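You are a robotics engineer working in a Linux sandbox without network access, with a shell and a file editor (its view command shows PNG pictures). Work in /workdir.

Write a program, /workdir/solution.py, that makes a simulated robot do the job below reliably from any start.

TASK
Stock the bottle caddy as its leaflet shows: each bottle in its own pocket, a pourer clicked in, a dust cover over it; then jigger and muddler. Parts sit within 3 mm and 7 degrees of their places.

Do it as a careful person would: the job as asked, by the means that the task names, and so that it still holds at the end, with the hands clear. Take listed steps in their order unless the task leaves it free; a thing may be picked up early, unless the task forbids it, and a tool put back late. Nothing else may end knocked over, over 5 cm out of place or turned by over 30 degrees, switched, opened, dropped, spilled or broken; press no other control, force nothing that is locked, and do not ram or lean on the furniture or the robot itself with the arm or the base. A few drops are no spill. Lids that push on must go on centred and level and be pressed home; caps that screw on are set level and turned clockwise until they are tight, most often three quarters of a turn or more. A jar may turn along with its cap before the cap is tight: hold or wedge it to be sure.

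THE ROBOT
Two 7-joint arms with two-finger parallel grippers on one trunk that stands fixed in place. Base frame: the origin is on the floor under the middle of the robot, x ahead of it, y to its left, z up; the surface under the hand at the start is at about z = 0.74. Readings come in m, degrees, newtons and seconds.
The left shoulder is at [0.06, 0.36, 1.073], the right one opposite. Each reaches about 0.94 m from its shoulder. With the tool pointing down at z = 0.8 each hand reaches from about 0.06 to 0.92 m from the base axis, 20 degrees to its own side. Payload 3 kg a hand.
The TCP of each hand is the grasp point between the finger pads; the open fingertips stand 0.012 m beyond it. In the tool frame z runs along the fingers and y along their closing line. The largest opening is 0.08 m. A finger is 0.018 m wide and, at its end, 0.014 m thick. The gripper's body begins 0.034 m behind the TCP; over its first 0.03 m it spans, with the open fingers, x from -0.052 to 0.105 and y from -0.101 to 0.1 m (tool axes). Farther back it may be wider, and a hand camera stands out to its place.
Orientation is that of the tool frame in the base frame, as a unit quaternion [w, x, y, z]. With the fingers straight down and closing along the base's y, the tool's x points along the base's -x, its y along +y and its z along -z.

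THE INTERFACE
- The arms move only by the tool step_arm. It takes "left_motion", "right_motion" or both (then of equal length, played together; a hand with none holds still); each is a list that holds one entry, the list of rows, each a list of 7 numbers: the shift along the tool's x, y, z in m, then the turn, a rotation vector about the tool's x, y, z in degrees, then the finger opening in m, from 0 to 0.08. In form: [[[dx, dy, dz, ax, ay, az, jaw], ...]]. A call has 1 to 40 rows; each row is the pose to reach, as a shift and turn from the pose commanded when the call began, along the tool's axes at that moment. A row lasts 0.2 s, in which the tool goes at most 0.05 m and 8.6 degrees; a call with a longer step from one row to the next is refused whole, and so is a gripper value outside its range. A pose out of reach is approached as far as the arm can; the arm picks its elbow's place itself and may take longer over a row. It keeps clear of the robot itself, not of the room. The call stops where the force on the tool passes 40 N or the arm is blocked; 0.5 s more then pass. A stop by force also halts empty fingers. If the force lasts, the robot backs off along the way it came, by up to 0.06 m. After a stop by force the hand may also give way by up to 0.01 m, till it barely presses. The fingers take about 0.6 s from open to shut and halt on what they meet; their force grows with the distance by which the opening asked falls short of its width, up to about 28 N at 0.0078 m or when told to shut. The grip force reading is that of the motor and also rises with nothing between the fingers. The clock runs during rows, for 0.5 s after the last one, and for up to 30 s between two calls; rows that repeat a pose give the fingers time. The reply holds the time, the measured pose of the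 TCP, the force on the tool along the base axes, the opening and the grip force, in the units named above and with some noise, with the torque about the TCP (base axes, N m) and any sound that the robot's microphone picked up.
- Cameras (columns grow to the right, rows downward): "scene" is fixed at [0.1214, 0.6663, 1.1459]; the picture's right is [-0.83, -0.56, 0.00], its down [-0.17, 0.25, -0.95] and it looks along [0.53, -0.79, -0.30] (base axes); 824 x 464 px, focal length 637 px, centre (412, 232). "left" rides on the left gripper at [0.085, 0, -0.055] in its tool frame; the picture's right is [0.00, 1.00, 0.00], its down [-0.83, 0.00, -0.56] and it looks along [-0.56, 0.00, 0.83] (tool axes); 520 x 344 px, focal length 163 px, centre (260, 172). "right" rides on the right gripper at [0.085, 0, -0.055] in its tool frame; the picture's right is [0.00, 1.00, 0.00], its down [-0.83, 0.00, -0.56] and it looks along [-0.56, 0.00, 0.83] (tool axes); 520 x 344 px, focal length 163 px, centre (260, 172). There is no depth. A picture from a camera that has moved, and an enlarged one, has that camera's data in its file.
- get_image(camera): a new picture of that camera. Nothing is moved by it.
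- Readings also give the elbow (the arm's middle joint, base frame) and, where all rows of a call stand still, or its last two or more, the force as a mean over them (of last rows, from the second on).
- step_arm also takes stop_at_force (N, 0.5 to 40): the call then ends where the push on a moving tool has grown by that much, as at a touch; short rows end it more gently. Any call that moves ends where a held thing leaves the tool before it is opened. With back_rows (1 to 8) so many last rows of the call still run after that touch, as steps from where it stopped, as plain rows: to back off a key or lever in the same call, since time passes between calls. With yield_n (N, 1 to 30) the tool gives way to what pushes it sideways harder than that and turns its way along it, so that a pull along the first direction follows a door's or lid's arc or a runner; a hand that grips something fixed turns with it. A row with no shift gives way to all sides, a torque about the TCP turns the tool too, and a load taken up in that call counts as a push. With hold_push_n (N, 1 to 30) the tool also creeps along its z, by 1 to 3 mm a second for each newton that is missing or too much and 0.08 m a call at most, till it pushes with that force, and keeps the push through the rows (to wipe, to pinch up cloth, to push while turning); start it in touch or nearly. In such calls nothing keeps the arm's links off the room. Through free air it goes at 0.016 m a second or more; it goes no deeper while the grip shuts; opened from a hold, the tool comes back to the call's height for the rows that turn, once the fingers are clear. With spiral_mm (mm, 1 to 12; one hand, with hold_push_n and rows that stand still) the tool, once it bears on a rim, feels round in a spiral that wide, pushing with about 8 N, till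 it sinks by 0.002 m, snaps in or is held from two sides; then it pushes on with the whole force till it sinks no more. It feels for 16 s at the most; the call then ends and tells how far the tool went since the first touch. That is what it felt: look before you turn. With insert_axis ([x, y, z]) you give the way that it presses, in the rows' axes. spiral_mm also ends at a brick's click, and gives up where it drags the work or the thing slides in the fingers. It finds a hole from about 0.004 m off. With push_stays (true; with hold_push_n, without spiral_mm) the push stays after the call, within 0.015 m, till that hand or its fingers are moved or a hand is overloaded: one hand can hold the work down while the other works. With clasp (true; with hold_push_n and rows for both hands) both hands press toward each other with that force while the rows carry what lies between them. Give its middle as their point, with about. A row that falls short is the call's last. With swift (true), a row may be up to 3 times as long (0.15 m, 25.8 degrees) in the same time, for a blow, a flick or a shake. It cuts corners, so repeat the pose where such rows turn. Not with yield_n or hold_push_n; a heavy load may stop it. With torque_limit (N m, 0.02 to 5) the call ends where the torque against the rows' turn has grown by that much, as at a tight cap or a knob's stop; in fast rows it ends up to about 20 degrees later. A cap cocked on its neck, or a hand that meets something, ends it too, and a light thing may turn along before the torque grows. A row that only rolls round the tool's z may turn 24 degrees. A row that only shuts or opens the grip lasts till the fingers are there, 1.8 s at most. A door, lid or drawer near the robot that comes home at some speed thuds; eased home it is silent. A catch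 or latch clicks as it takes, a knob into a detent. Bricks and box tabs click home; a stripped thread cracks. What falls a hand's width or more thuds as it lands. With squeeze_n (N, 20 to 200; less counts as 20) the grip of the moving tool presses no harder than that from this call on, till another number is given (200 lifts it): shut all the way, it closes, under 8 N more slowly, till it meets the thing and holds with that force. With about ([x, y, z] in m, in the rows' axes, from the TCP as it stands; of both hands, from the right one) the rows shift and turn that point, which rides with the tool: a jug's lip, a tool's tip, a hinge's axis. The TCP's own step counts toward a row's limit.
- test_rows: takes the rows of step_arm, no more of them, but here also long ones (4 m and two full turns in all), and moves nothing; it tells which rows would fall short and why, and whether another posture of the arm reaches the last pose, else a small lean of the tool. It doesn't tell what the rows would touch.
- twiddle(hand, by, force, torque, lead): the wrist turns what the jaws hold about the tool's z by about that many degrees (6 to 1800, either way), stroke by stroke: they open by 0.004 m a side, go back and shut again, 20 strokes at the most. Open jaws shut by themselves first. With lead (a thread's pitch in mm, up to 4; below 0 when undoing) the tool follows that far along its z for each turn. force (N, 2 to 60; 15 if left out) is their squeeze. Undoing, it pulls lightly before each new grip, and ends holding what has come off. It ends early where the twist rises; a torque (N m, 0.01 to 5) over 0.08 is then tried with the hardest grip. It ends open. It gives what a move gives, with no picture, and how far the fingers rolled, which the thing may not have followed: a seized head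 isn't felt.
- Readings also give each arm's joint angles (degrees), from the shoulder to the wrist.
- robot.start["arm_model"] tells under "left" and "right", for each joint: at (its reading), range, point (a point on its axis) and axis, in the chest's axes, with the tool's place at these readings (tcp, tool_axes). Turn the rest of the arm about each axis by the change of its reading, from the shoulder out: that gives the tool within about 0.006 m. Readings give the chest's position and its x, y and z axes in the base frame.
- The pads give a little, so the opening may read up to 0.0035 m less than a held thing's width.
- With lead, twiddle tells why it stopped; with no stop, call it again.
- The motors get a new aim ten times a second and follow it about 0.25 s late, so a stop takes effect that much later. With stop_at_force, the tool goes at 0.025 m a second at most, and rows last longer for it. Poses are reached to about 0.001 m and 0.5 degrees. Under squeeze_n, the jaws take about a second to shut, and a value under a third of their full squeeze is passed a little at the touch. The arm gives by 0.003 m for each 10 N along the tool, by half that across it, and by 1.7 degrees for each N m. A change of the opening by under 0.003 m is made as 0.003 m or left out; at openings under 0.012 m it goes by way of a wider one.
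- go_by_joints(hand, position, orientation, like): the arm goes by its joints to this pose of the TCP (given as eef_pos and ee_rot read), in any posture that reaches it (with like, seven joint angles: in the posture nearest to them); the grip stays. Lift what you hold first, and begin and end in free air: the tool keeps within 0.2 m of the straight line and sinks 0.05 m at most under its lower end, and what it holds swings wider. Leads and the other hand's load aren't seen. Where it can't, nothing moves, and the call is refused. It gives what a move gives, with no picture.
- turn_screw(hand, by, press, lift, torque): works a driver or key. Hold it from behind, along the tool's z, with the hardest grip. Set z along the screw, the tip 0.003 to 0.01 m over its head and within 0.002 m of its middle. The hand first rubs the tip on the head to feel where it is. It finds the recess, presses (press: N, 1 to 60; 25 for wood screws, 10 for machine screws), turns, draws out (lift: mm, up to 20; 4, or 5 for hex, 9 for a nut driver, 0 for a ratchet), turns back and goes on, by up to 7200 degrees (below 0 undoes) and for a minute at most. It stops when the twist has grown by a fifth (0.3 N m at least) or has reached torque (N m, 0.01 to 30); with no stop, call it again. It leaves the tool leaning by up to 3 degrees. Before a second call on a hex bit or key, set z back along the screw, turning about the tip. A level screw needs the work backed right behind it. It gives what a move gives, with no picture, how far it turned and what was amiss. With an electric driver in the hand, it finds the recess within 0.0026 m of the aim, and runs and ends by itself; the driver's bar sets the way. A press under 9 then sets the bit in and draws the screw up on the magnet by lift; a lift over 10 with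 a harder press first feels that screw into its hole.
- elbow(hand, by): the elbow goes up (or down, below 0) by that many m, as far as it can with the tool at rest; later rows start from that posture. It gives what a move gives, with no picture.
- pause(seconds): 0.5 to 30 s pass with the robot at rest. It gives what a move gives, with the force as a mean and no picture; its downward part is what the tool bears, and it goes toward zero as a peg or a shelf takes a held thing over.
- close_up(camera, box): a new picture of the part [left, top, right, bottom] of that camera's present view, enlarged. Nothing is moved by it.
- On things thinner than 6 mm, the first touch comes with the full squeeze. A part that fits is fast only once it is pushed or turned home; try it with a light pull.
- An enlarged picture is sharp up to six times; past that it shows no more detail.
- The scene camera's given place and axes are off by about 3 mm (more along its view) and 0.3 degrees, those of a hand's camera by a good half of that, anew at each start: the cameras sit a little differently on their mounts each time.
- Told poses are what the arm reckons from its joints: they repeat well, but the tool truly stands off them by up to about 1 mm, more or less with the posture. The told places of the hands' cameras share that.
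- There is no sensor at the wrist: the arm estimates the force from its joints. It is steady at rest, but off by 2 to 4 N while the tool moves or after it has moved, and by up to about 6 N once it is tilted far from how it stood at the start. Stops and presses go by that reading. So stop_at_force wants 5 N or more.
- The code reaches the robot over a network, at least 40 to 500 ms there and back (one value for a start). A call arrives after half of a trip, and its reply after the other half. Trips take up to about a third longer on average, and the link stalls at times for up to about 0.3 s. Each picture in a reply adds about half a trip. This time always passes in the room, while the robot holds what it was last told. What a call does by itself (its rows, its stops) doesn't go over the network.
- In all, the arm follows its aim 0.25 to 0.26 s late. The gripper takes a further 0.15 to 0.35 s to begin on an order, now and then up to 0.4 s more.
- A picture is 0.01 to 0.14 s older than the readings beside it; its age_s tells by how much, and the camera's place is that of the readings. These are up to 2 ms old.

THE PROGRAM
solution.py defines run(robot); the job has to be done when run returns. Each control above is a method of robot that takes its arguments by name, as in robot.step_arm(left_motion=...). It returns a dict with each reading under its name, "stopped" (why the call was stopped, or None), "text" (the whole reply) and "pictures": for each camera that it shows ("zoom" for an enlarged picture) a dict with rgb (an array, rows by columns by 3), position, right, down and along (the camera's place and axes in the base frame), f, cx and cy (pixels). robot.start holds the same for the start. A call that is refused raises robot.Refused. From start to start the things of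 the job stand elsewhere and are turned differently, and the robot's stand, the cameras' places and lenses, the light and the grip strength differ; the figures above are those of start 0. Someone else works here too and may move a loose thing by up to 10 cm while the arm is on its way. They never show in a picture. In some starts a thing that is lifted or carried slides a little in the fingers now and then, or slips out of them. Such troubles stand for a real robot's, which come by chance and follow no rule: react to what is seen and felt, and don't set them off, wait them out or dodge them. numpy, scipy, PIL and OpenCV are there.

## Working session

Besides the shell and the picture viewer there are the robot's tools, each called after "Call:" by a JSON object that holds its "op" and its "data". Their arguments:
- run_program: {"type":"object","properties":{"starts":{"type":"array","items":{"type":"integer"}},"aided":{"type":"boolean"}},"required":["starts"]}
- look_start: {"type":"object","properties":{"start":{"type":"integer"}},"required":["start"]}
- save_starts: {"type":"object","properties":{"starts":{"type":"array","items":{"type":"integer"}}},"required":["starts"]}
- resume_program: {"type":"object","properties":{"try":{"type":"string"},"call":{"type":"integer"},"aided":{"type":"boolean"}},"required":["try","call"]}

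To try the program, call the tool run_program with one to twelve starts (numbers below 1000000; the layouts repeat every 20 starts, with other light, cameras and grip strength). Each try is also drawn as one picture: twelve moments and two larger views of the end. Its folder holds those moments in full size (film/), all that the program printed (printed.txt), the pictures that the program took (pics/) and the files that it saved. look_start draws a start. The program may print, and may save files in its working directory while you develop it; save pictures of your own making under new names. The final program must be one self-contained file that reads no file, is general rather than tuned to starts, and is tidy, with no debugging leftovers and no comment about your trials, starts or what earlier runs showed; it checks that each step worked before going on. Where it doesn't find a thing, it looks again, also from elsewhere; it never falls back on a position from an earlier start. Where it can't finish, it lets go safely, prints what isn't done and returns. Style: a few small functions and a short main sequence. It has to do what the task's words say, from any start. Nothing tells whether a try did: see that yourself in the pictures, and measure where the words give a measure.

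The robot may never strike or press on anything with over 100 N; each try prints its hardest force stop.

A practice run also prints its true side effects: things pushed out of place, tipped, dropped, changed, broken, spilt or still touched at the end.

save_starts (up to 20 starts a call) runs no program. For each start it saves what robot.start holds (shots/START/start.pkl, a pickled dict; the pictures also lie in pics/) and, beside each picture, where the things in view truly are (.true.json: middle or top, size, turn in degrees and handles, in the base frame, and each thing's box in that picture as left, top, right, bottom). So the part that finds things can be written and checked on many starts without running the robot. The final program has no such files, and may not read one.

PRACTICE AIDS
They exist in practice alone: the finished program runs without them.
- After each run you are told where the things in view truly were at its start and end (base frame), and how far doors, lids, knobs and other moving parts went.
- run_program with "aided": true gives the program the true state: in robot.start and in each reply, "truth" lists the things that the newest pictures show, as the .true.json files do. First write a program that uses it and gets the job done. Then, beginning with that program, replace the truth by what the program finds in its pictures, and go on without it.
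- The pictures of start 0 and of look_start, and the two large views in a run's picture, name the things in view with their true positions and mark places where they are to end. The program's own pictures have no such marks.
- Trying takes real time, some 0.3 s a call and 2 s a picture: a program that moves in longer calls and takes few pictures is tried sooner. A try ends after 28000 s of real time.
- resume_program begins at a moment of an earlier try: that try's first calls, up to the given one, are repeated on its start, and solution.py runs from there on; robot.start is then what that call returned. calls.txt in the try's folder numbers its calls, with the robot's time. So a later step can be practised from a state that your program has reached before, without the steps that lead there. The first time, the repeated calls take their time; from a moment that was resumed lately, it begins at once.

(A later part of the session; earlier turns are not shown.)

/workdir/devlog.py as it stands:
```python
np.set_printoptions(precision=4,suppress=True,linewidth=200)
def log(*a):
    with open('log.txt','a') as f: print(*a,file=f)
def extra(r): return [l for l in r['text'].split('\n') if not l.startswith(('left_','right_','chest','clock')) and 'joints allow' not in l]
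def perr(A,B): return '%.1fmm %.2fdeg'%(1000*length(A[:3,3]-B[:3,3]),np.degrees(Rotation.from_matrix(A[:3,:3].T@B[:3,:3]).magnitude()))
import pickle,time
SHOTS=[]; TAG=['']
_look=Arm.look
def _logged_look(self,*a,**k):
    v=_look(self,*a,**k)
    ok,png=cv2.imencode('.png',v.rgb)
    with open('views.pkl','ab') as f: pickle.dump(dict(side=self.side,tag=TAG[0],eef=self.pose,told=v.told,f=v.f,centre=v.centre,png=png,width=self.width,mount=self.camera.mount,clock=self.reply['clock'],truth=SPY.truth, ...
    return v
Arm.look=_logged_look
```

```bash
cd /workdir; ls; wc -l src/*.py; cat build.sh
```

```text
build.sh
colstat.py
data.py
dev.py
devlog.py
devrun.py
ed.py
epi.py
errs.py
grips.py
hook1.py
hook2.py
lib0.py
loads.py
mock.py
o1.txt
o2.txt
pic.py
pics
pourers.pkl
probe.py
probe2.py
probe3.py
probe4.py
refit.py
runs
sheet.py
shots
solution.py
src
start0
sum.py
t1.py
t10.py
t11.py
t12.py
t13.py
t14.py
t15.py
t16.py
t17.py
t18.py
t19.py
t2.py
t20.py
t21.py
t22.py
t23.py
t24.py
t25.py
t26.py
t27.py
t28.py
t29.py
t3.py
t30.py
t31.py
t32.py
t33.py
t34.py
t35.py
t36.py
t37.py
t38.py
t39.py
t4.py
t40.py
t41.py
t42.py
t43.py
t44.py
t45.py
t46.py
t47.py
t48.py
t49.py
t5.py
t50.py
t51.py
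t52.py
t53.py
t54.py
t55.py
t6.py
t7.py
t8.py
t9.py
tl.py
topmap.py
v
   93 src/a_base.py
  206 src/b_shapes.py
  249 src/c_sight.py
  164 src/e_arm.py
  157 src/f_space.py
  254 src/g_survey.py
  178 src/h_plan.py
  141 src/i_handle.py
   75 src/j_pourer.py
  109 src/z_main.py
 1626 total
#!/bin/sh
# build.sh files... : modules + dev log + those files;  build.sh : the real program (note() lines stripped)
cd /workdir
if [ -n "$1" ]; then cat src/[a-z]_*.py devlog.py "$@" > solution.py
else cat src/[a-z]_*.py | python3 -c "
import re,sys
s=sys.stdin.read()
s=s.replace('def note(*words):\n    \"\"\"DEV\"\"\"\n\n\n','')
print(re.sub(r'(?m)^ +note\(.*\n','',s),end='')" > solution.py; fi
python3 -c "compile(open('solution.py').read(),'s','exec')"
```

```bash
cd /workdir/src; cat a_base.py b_shapes.py e_arm.py
```

```text
"""Stocks the bottle caddy: bottles, pourers, dust covers, then jigger and muddler.

Lengths are in m (shape tables in mm), angles in degrees, poses are 4 x 4 matrices in the base frame.
A thing's pose has its origin in the middle of its foot and its z along its axis.
"""
import collections
import contextlib
import copy
import itertools

import cv2
import numpy as np
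from numpy.linalg import inv
from scipy.spatial.transform import Rotation

TABLE = 0.74
X, Y, Z = np.eye(3)


class Trouble(Exception):
    """A step did not go as planned."""


class Lost(Trouble):
    """A thing is not where it was thought to be."""


class Missing(Lost):
    """A thing is not to be seen anywhere on the table."""


def note(*words):
    """DEV"""


def shift(x, y=None, z=None):
    """A move by a vector or by three numbers; an array of vectors gives an array of poses."""
    vectors = np.asarray(x if y is None else (x, y, z))
    poses = np.tile(np.eye(4), (*vectors.shape[:-1], 1, 1))
    poses[..., :3, 3] = vectors
    return poses


def turn(axis, degrees):
    """Rotation about an axis through the origin; an array of angles gives an array of poses."""
    vectors = np.multiply.outer(np.radians(degrees), axis)
    poses = np.tile(np.eye(4), (*vectors.shape[:-1], 1, 1))
    poses[..., :3, :3] = Rotation.from_rotvec(vectors.reshape(-1, 3)).as_matrix().reshape(*vectors.shape, 3)
    return poses


def apply(pose, points):
    return np.asarray(points) @ np.swapaxes(pose[..., :3, :3], -1, -2) + pose[..., None, :3, 3]


def dot(a, b):
    return np.einsum("...i,...i->...", a, b)


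def length(vector):
    return np.sqrt(dot(vector, vector))


def unit(vector):
    return vector / (length(vector)[..., None] + 1e-12)


def angle(a, b):
    return np.degrees(np.arccos(np.clip(dot(unit(a), unit(b)), -1, 1)))


def nearest_spin(pose, other):
    """A pose turned about its z so that it differs least from another."""
    local = inv(pose) @ other
    return pose @ turn(Z, np.degrees(np.arctan2(local[1, 0] - local[0, 1], local[0, 0] + local[1, 1])))


def above(pose, height):
    return shift(height * Z) @ pose


def grid(xs, ys, z=TABLE):
    return np.stack(np.broadcast_arrays(np.asarray(xs)[:, None], np.asarray(ys), z), -1)


def surroundings(points, margin=0.01):
    return (points[:, None] + margin * np.array([X, Y, -X, -Y])).reshape(-1, 3)


SPIN_ANGLES = np.r_[0:180:15, -180:0:15]
SPINS = turn(Z, SPIN_ANGLES)


# ---------------------------------------------------------------- the shapes of the things

class Shape:
    """The edges and colours by which a thing is known, and the space that it fills."""

    def __init__(self):
        self.edges = np.zeros((0, 13))  # point, tangent, the normals of both faces, whether drawn by colour or shade
        self.limbs = np.zeros((0, 8))   # slices of round surfaces: middle, step along the axis, radius, slope
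        self.discs = []                 # slices that can hide other edges: middle, radius
        self.spots = []                 # point, colour
        self.solids = []                # convex clouds of points

    def lathe(self, profile, drawn=(), at=(0, 0, 0), step=7):
        """Adds a round body. The profile's (height, radius) go up its outside and down its inside."""
        profile = np.array([(profile[0][0], 0), *profile, (profile[-1][0], 0)]) / 1000
        at, steps = np.array(at) / 1000, np.diff(profile, axis=0)
        for k, (height, radius) in enumerate(profile[1:-1]):
            before, after = unit(steps[k]), unit(steps[k + 1])
            if before[0] * after[1] - before[1] * after[0] < 1e-6:
                self.rim(at + height * Z, Z, radius, before, after, k in drawn, step)
                self.discs.append((at + height * Z, radius))
            if steps[k + 1][0] > 0:
                self.tube(at + height * Z, at + profile[k + 2][0] * Z, radius, profile[k + 2][1], step)
        return self

    def rim(self, middle, axis, radius, before, after, drawn, step):
        """Adds a circular edge between two stretches of a profile."""
        count = max(10, int(2000 * np.pi * radius / step))
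        out = turn(axis, np.arange(count) * 360 / count)[:, :3, 1]
        self.edges = np.r_[self.edges, np.c_[middle + radius * out, np.cross(axis, out) * 2 * np.pi * radius / count,
                                             before[0] * out - before[1] * axis, after[0] * out - after[1] * axis, [drawn] * count]]
        return self

    def tube(self, start, end, first, last, step):
        span = length(end - start)
        count = int(np.ceil(1000 * span / step))
        share = (np.arange(count)[:, None] + 0.5) / count
        self.limbs = np.r_[self.limbs, np.c_[start + share * (end - start), [(end - start) / count] * count,
                                             first + share * (last - first), [(last - first) / span] * count]]
        out = turn(Z, np.arange(0, 360, 30))[:, :3, 0]
        self.solids.append(np.r_[start + first * out, end + last * out])
        return self

    def slab(self, corners, thickness=0, step=12):
        """Adds a plate, given its upper face's corners counterclockwise."""
        corners = np.array(corners) / 1000
        for a, b in zip(corners, np.roll(corners, -1, 0)):
            count = int(np.ceil(1000 * length(b - a) / step))
            points = a + (np.arange(count)[:, None] + 0.5) / count * (b - a)
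            for depth, face in ((0, Z), (thickness / 1000, -Z)):
                rest = [*(b - a) / count, *face, *np.cross(unit(b - a), Z), 0]
                self.edges = np.r_[self.edges, np.c_[points - depth * Z, [rest] * count]]
        self.solids.append(corners)
        return self

    def cloud(self):
        return np.concatenate(self.solids)

    def sketch(self):
        """The shape with a third of its outline, for a quick search."""
        sketch = copy.copy(self)
        sketch.edges, sketch.limbs = self.edges[::3], self.limbs[::3]
        return sketch

    def top(self, height):
        """The shape with only the outline above a height."""
        top = copy.copy(self)
        top.edges, top.limbs = (rows[rows[:, 2] > height] for rows in (self.edges, self.limbs))
        return top

    def turned(self, spin):
        """The shape turned about its axis."""
        turned = copy.copy(self)
        turned.edges, turned.limbs = (np.c_[apply(spin, rows[:, :count].reshape(-1, 3)).reshape(-1, count), rows[:, count:]]
                                      for rows, count in ((self.edges, 12), (self.limbs, 6)))
        return turned

    def holding(self, other, place):
        """The shape as it looks with another one standing at a place."""
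        both = copy.copy(self)
        both.edges, both.limbs = (np.r_[mine, theirs + np.pad(place, (0, theirs.shape[1] - 3))]
                                  for mine, theirs in ((self.edges, other.edges), (self.limbs, other.limbs)))
        both.discs = self.discs + [(middle + place, radius) for middle, radius in other.discs]
        both.spots = [spot for spot in self.spots if length((spot[0] - place)[:2]) > 0.01]
        both.spots += [(point + place, colour) for point, colour in other.spots]
        return both

    def paint(self, colour, *points):
        self.spots += [(np.array(point) / 1000, colour) for point in points]
        return self

    def outline(self, eyes):
        """Points, tangents and visibility of the edges that show from each eye (all in the shape's frame)."""
        eyes, edges, limbs = eyes[:, None], self.edges, self.limbs
        first, second = (dot(edges[:, k:k + 3], eyes - edges[:, :3]) > 0 for k in (6, 9))
        shown = [(first != second) | (first & (edges[:, 12] > 0))]
        points, tangents = ([np.broadcast_to(edges[:, k:k + 3], (*first.shape, 3))] for k in (0, 3))
        axis, sight = unit(limbs[:, 3:6]), eyes - limbs[:, :3]
        across = sight - dot(sight, axis)[..., None] * axis
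        cos = ((limbs[:, 6] + limbs[:, 7] * dot(sight, axis)) / (length(across) + 1e-9))[..., None]
        for side in (-1, 1):
            out = cos * unit(across) + side * np.sqrt(np.clip(1 - cos ** 2, 0, 1)) * np.cross(axis, unit(across))
            points.append(limbs[:, :3] + limbs[:, 6:7] * out)
            tangents.append((axis + limbs[:, 7:8] * out) * length(limbs[:, 3:6])[:, None])
            shown.append(abs(cos[..., 0]) < 1)
        points, tangents, shown = (np.concatenate(part, 1) for part in (points, tangents, shown))
        rays = eyes - points
        for middle, radius in self.discs:
            way = (middle[2] - points[..., 2]) / (rays[..., 2] + 1e-12)
            shown &= (way < 1e-3) | (length(points + way[..., None] * rays - middle) > radius - 0.0002)
        return points, tangents, shown


def rectangle(depth, width, z, x=0, y=0):
    return [(x + a * depth / 2, y + b * width / 2, z) for a, b in ((-1, -1), (1, -1), (1, 1), (-1, 1))]


def on_axis(*heights):
    return [(0, 0, height) for height in heights]


def ring(foot, top, radius):
    """The profile of a socket with a chamfered mouth."""
    return [(foot, radius), (top, radius), (top - 2.5, radius - 2.4), (foot, radius - 2.4)]


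def bottle(colour, drawn, *heights):
    profile = [(0, 24), (36, 24), (39, 24), (88, 24), (90, 24), (100.5, 24), (126, 12.4), (155, 12.4),
               (155, 15.5), (160, 15.5), (160, 10.2), (140, 10.2)]
    return Shape().lathe(profile, drawn).paint(colour, *on_axis(*heights))


BOTTLES = ("rum", "cacao", "banana", "curacao")
POCKETS = dict(zip(BOTTLES, [(38.1, y, 16) for y in (111, 37, -37, -111)]))
SEATS = {**POCKETS, "jigger": (-45, 74, 16), "muddler": (-45, -74, 16)}
MUDDLER_STAND = (60, 0, 10)


def caddy():
    shape = Shape().slab(rectangle(146.7, 302.1, 16), 14.6)
    for (x, y, z), colour in zip(POCKETS.values(), ("white", None, "yellow", "blue")):
        shape.lathe(ring(z, 47.8, 28.2), (1,), (x, y, 0), 9).paint("dark", (x, y, 43))
        if colour:
            shape.slab(rectangle(13.6, 56.5, z, 1.4, y), step=6).paint(colour, (1.4, y - 25, z), (1.4, y + 25, z))
    shape.lathe(ring(16, 24, 21.2), (1,), (*SEATS["jigger"][:2], 0))
    return shape.lathe(ring(16, 50, 15.5), (1,), (*SEATS["muddler"][:2], 0))


def block():
    shape = Shape().slab(rectangle(168.3, 109, 10), 10)
    for x, y in itertools.product((-50, 5), (-28, 28)):
        shape.lathe(ring(10, 27.7, 13.7), (1,), (x, y, 0))
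    shape.lathe(ring(10, 39.6, 17.5), (1,), (*MUDDLER_STAND[:2], 0))
    return shape.paint("wood", *itertools.product((-76, -22, 34, 76), (-46, 46), [10]))


def leaflet():
    shape = Shape().slab([(0, -211, 2), (149, -211, 266), (149, 211, 266), (0, 211, 2)])
    shape.solids = [np.array(rectangle(4, 422, min(1.78 * x + 6, 266), x)) / 1000 for x in range(2, 200, 4)]
    return shape.paint("white", *[(x, y, 1.78 * x) for x in (8, 60, 140) for y in (-200, 200)])


def table():
    """The front right corner of the table. Walls stand at its right and back; its left part belongs to another job."""
    shape = Shape().slab(rectangle(543, 900, 0, 271.5, 450), step=10)
    shape.edges = shape.edges[(shape.edges[:, :2] < (0.54, 0.89)).all(1)]
    shape.solids = np.array([rectangle(2000, 300, 2000, 0, -168), rectangle(300, 3000, 2000, 700, 1000),
                             rectangle(290, 200, 80, 175, 935), rectangle(500, 700, 260, 280, 1380)]) / 1000
    return shape.paint("any", (250, 250, 0))


def pourer(cork):
    """A pourer as far as it looks the same from all sides, given its cork's profile."""
    profile = [(1, 5.7), *cork, (22, 8.2), (22, 12), (27, 12.5), (32, 12.3), (35.3, 10.4), (35.3, 4.4)]
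    shape = Shape().lathe(profile, (len(cork) + 2, len(cork) + 5), step=3).tube(0.0353 * Z, 0.054 * Z, 0.0044, 0.0037, 3)
    shape.solids += Shape().tube(0.054 * Z, 0.074 * Z, 0.004, 0.01, 3).solids
    return shape.paint("black", *on_axis(4, 10, 16)).paint("light", *on_axis(28))


def spout():
    """A pourer as it looks close up: with fins on its cork, and a spout that is bent toward x."""
    fins = [corner for height in (6.3, 11.3, 16.3) for corner in ((height - 1.3, 5.7), (height, 8.8), (height + 0.7, 5.7))]
    start, knee, tip = np.array([(0.5, 0, 54), (2.4, 0, 63.4), (7.6, 0, 73.3)]) / 1000
    shape = pourer([*fins, (19.5, 8.2)]).tube(start, knee, 0.0037, 0.0032, 1.5).tube(knee, tip, 0.0032, 0.0025, 1.5)
    return shape.rim(tip, unit(tip - knee), 0.0025, (1, 0), (0, -1), True, 0.6)


SHAPES = {
    "rum": bottle("cream", (1, 4, 10), 45, 62, 80),
    "cacao": bottle("brown", (2, 3, 10), 20, 62, 105, 140),
    "banana": bottle("yellow", (2, 3, 10), 20, 62, 105, 140),
    "curacao": bottle("blue", (2, 3, 10), 20, 62, 105, 140),
    "cover": Shape().lathe([(0, 16), (59.4, 15.7)], step=5).paint("red", *on_axis(8, 30, 52)),
    "jigger": Shape().lathe([(0, 17.8), (30, 9), (74.5, 20.5), (74.5, 19.3), (32, 8)], (2,), step=5)
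                     .paint("brass", *on_axis(8, 30, 55)),
    "muddler": Shape().lathe([(0, 12), (34, 12.2), (85, 7.8), (125, 10.9), (135, 7)], step=5)
                      .paint("beech", *on_axis(45, 70, 95, 122)),
    "pourer": pourer([(6, 8.2)]),
    "spout": spout(),
    "caddy": caddy(),
    "block": block(),
    "leaflet": leaflet(),
    "other leaflet": leaflet(),
    "table": table(),
}


# ---------------------------------------------------------------- the arms

DOWN = turn(Y, 180)
EMPTY = 0.004  # fingers that shut to less than this hold nothing


def box(low, high):
    """Points on the faces of a box (corners in mm)."""
    points = np.stack(np.meshgrid(*[np.linspace(a, b, int((b - a) / 10) + 2) for a, b in zip(low, high)]), -1).reshape(-1, 3)
    return points[((points == low) | (points == high)).any(1)] / 1000


PALM = np.r_[box((-20, -92, -47), (20, 92, -34)), box((-20, -101, -125), (20, 101, -45)), box((-34, -60, -125), (34, 60, -60)),
             box((34, -6, -91), (72, 6, -58)), box((70, -15, -70), (100, 15, -40)), box((-52, -15, -81), (-20, 15, -45))]
FOREARM = np.array([(-0.28, 0), (-0.21, 0), (-0.15, 0.055), (0, 0.075), (0, 0)])  # along the axes of joints 5 and 6
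FINGER = np.r_[box((-9, 0, -12), (9, 14, 12)), box((-10, 0, -34), (10, 22, -16))]


def hand(jaw):
    """Points on the hand, in the tool's frame."""
    return np.r_[PALM, FINGER + jaw / 2 * Y, -(FINGER + jaw / 2 * Y) * (1, 1, -1)]


class Arm:
    """One arm with its gripper and camera."""

    def __init__(self, robot, side):
        self.robot, self.side, self.camera = robot, side, Camera()
        self.read(robot.start)
        self.aim, self.jaw = self.pose, min(self.width, 0.08)
        self.load = self.hold = self.way = None  # the thing in the fingers, its pose in the tool's frame, how it was taken
        model, chest = robot.start["arm_model"][side], shift(robot.start["chest position"])
        chest[:3, :3] = np.transpose(robot.start["chest axes"])
        self.pivots, self.axes = apply(chest, model["point"]), unit(model["axis"] @ chest[:3, :3].T)
        self.home, self.home_pose = np.array(model["at"]), self.pose
        self.low, self.high = np.transpose(model["range"]) + [[10, 10, 10, 28, 10, 10, 8], [-10] * 6 + [-8]]
        self.lens = View(robot.start["pictures"][side], self.camera)
        self.lens.told = inv(self.pose) @ self.lens.told
        self.set_berth(0.5 if side == "left" else -0.36)

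    def set_berth(self, y):
        """Chooses where the arm waits while the other one works."""
        self.berth = shift(0.3, y, 1.15) @ DOWN
        self.rest = self.solve(self.berth[None])[0][0]
        self.berth_solids = [self.links(self.rest[None])[0], surroundings(apply(self.berth, hand(0.08)), 0.05)]

    def read(self, reply, still=False):
        self.reply, self.still, self.joints = reply, still, np.array(reply[self.side + "_joint angles"])
        self.width, self.force = reply[self.side + "_gripper_width"], np.array(reply[self.side + "_force"])
        self.pose = shift(reply[self.side + "_eef_pos"])
        self.pose[:3, :3] = Rotation.from_quat(np.roll(reply[self.side + "_ee_rot"], -1)).as_matrix()

    def forward(self, joints):
        """Tool poses, and a point and the direction of each joint's axis, for rows of joint angles."""
        motion, pivots, axes = np.tile(np.eye(4), (len(joints), 1, 1)), [], []
        for pivot, axis, change in zip(self.pivots, self.axes, (joints - self.home).T):
            pivots.append(motion[:, :3, :3] @ pivot + motion[:, :3, 3])
            axes.append(motion[:, :3, :3] @ axis)
            motion = motion @ shift(pivot) @ turn(axis, change) @ shift(-pivot)
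        return motion @ self.home_pose, np.stack(pivots, 1), np.stack(axes, 1)

    def links(self, joints):
        """Points on the elbow, forearm and wrist, for rows of joint angles."""
        tool, pivots, axes = self.forward(joints)
        elbow = pivots[:, 3:4] + [[0.058], [-0.058], [0]] * axes[:, 3:4]
        forearm = pivots[:, 4:5] + (FOREARM * (self.axes[0, 2], 1)) @ axes[:, 4:6]  # the left arm's axes are mirrored
        chain = np.concatenate([elbow, forearm, apply(tool, np.outer((-0.25, -0.15), Z))], 1)
        shares = np.linspace(0, 1, 4)[:, None, None, None]
        spine = np.concatenate(chain[:, :-1] * shares + chain[:, 1:] * (1 - shares), 1)
        ball = 0.06 * unit(np.array(list(itertools.product((-1, 0, 1), (-1, 0, 1), (-1, 0)))))
        return (spine[:, :, None] + ball).reshape(len(joints), spine.shape[1] * len(ball), 3)

    def body(self, joints):
        """Points on the forearm, the hand and its load (which may slide down a little), for rows of joint angles."""
        tool, load = self.forward(joints)[0], apply(self.hold, self.load.shape.cloud()) if self.load else np.zeros((0, 3))
        return np.concatenate([self.links(joints), apply(tool, hand(self.width)), apply(tool, load) - 0.015 * Z], 1)

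    def solve(self, poses, seed=None):
        """Joint angles for each pose, with the elbow up or near the seed, and whether they reach it."""
        joints = np.zeros((len(poses), 7)) + ([0, 20, 0, 100, 0, 60, -45] if seed is None else seed)
        if seed is None:
            outward = poses[:, :3, 3] - self.pivots[0]
            joints[:, 0] = np.degrees(np.arctan2(outward[:, 1], outward[:, 0])) * self.axes[0, 2]
        for count in range(30):
            tool, pivots, axes = self.forward(joints)
            error = np.c_[poses[:, :3, 3] - tool[:, :3, 3], 0.2 * Rotation.from_matrix(
                poses[:, :3, :3] @ np.swapaxes(tool[:, :3, :3], 1, 2)).as_rotvec()]
            effect = np.concatenate([np.cross(axes, tool[:, None, :3, 3] - pivots), 0.2 * axes], 2)
            tidy = -np.radians(joints) * [0, 0, 0.4, 0, 0.1, 0, 0] * (seed is None and count < 24)
            wanted = error - np.einsum("nji,nj->ni", effect, tidy)
            step = tidy + (effect @ np.linalg.solve(np.swapaxes(effect, 1, 2) @ effect + 1e-4 * np.eye(6), wanted[..., None]))[..., 0]
            joints += np.degrees(step / np.maximum(1, abs(step).max(1, keepdims=True) / 0.5))
            joints[:, :6] = np.clip(joints[:, :6], self.low[:6], self.high[:6])
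            if seed is None:
                joints[:, 6] = (joints[:, 6] + 225) % 360 - 225
            elif abs(step).max() < 1e-4:
                break
        return joints, (length(error) < 5e-4) & (joints[:, 6] > self.low[6]) & (joints[:, 6] < self.high[6])

    def strain(self, joints):
        """Grows from 0 as joints come near their limits."""
        return (np.clip(1 - np.minimum(joints - self.low, self.high - joints) / 25, 0, 1) ** 2).sum(-1)

    def aims_at(self, pose):
        return np.allclose(self.aim, pose, atol=1e-4)

    def swing(self, pose, joints):
        """Goes to a pose by the joints, in short stages, and tells whether nothing stopped it."""
        stages = np.linspace(self.joints, joints, 2 + int(abs(joints - self.joints).max() / 60))[1:]
        for stage, like in zip([*self.forward(stages)[0][:-1], pose], stages):
            quaternion = np.roll(Rotation.from_matrix(stage[:3, :3]).as_quat(), 1)
            note("swing", self, like)
            self.read(self.robot.go_by_joints(hand=self.side, position=stage[:3, 3].tolist(),
                                              orientation=quaternion.tolist(), like=like.tolist()))
            self.aim = self.pose if self.reply["stopped"] else stage
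            if self.reply["stopped"]:
                return False
        return True

    def move(self, pose=None, jaw=None, speed=0.1, rest=0, **options):
        """Goes straight to a pose and tells whether nothing stopped it."""
        pose, self.jaw = self.aim if pose is None else pose, self.jaw if jaw is None else jaw
        step = inv(self.aim) @ pose
        step = np.r_[step[:3, 3], Rotation.from_matrix(step[:3, :3]).as_rotvec(degrees=True)]
        count = int(np.clip(np.ceil(max(length(step[:3]) / speed / 0.2, length(step[3:]) / 7)), 1, 40 - rest))
        rows = [[*(step * min(k / count, 1)).tolist(), self.jaw] for k in range(1, count + rest + 1)]
        self.read(self.robot.step_arm(**{self.side + "_motion": [rows]}, **options))
        self.aim = self.pose if self.reply["stopped"] else pose
        return not self.reply["stopped"]

    def lower(self, pose):
        """Goes gently down to a pose, or till it touches, and tells how far above the pose it came to rest."""
        for _ in range(3):
            there = self.move(pose, speed=0.025, rest=2, stop_at_force=10)
            if there or length(self.force) > 5 or "left the tool" in self.reply["stopped"]:
                break
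        note("lower", self, pose)
        return self.pose[2, 3] - pose[2, 3]

    def wait(self, seconds):
        self.read(self.robot.pause(seconds=seconds), still=True)

    def look(self, points=None):
        """A picture of the camera's whole view, or enlarged round some points."""
        if not self.still:
            self.wait(0.5)
        self.aim = self.pose
        if points is None:
            picture = self.robot.get_image(camera=self.side)["pictures"][self.side]
        else:
            size = np.array(self.lens.size)
            pixels = np.clip(self.lens.project(apply(inv(self.pose), points))[0], 0, size)
            half = size / 2 * np.clip(np.max((np.ptp(pixels, axis=0) + 8) / size), 1 / 6, 1)
            middle = np.clip((pixels.min(0) + pixels.max(0)) / 2, half, size - half)
            corners = [round(value) for value in (*(middle - half), *(middle + half))]
            picture = self.robot.close_up(camera=self.side, box=corners)["pictures"]["zoom"]
        return View({**picture, "position": (self.pose @ self.lens.told)[:3, 3]}, self.camera)

    def sees(self, point, pose):
        """Whether, with the tool at a pose, a point lies in the part of the picture that the fingers leave free."""
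        pixel, inside = self.lens.project(apply(inv(pose), [point])[0])
        return inside and pixel[1] < 0.6 * self.lens.size[1]
```

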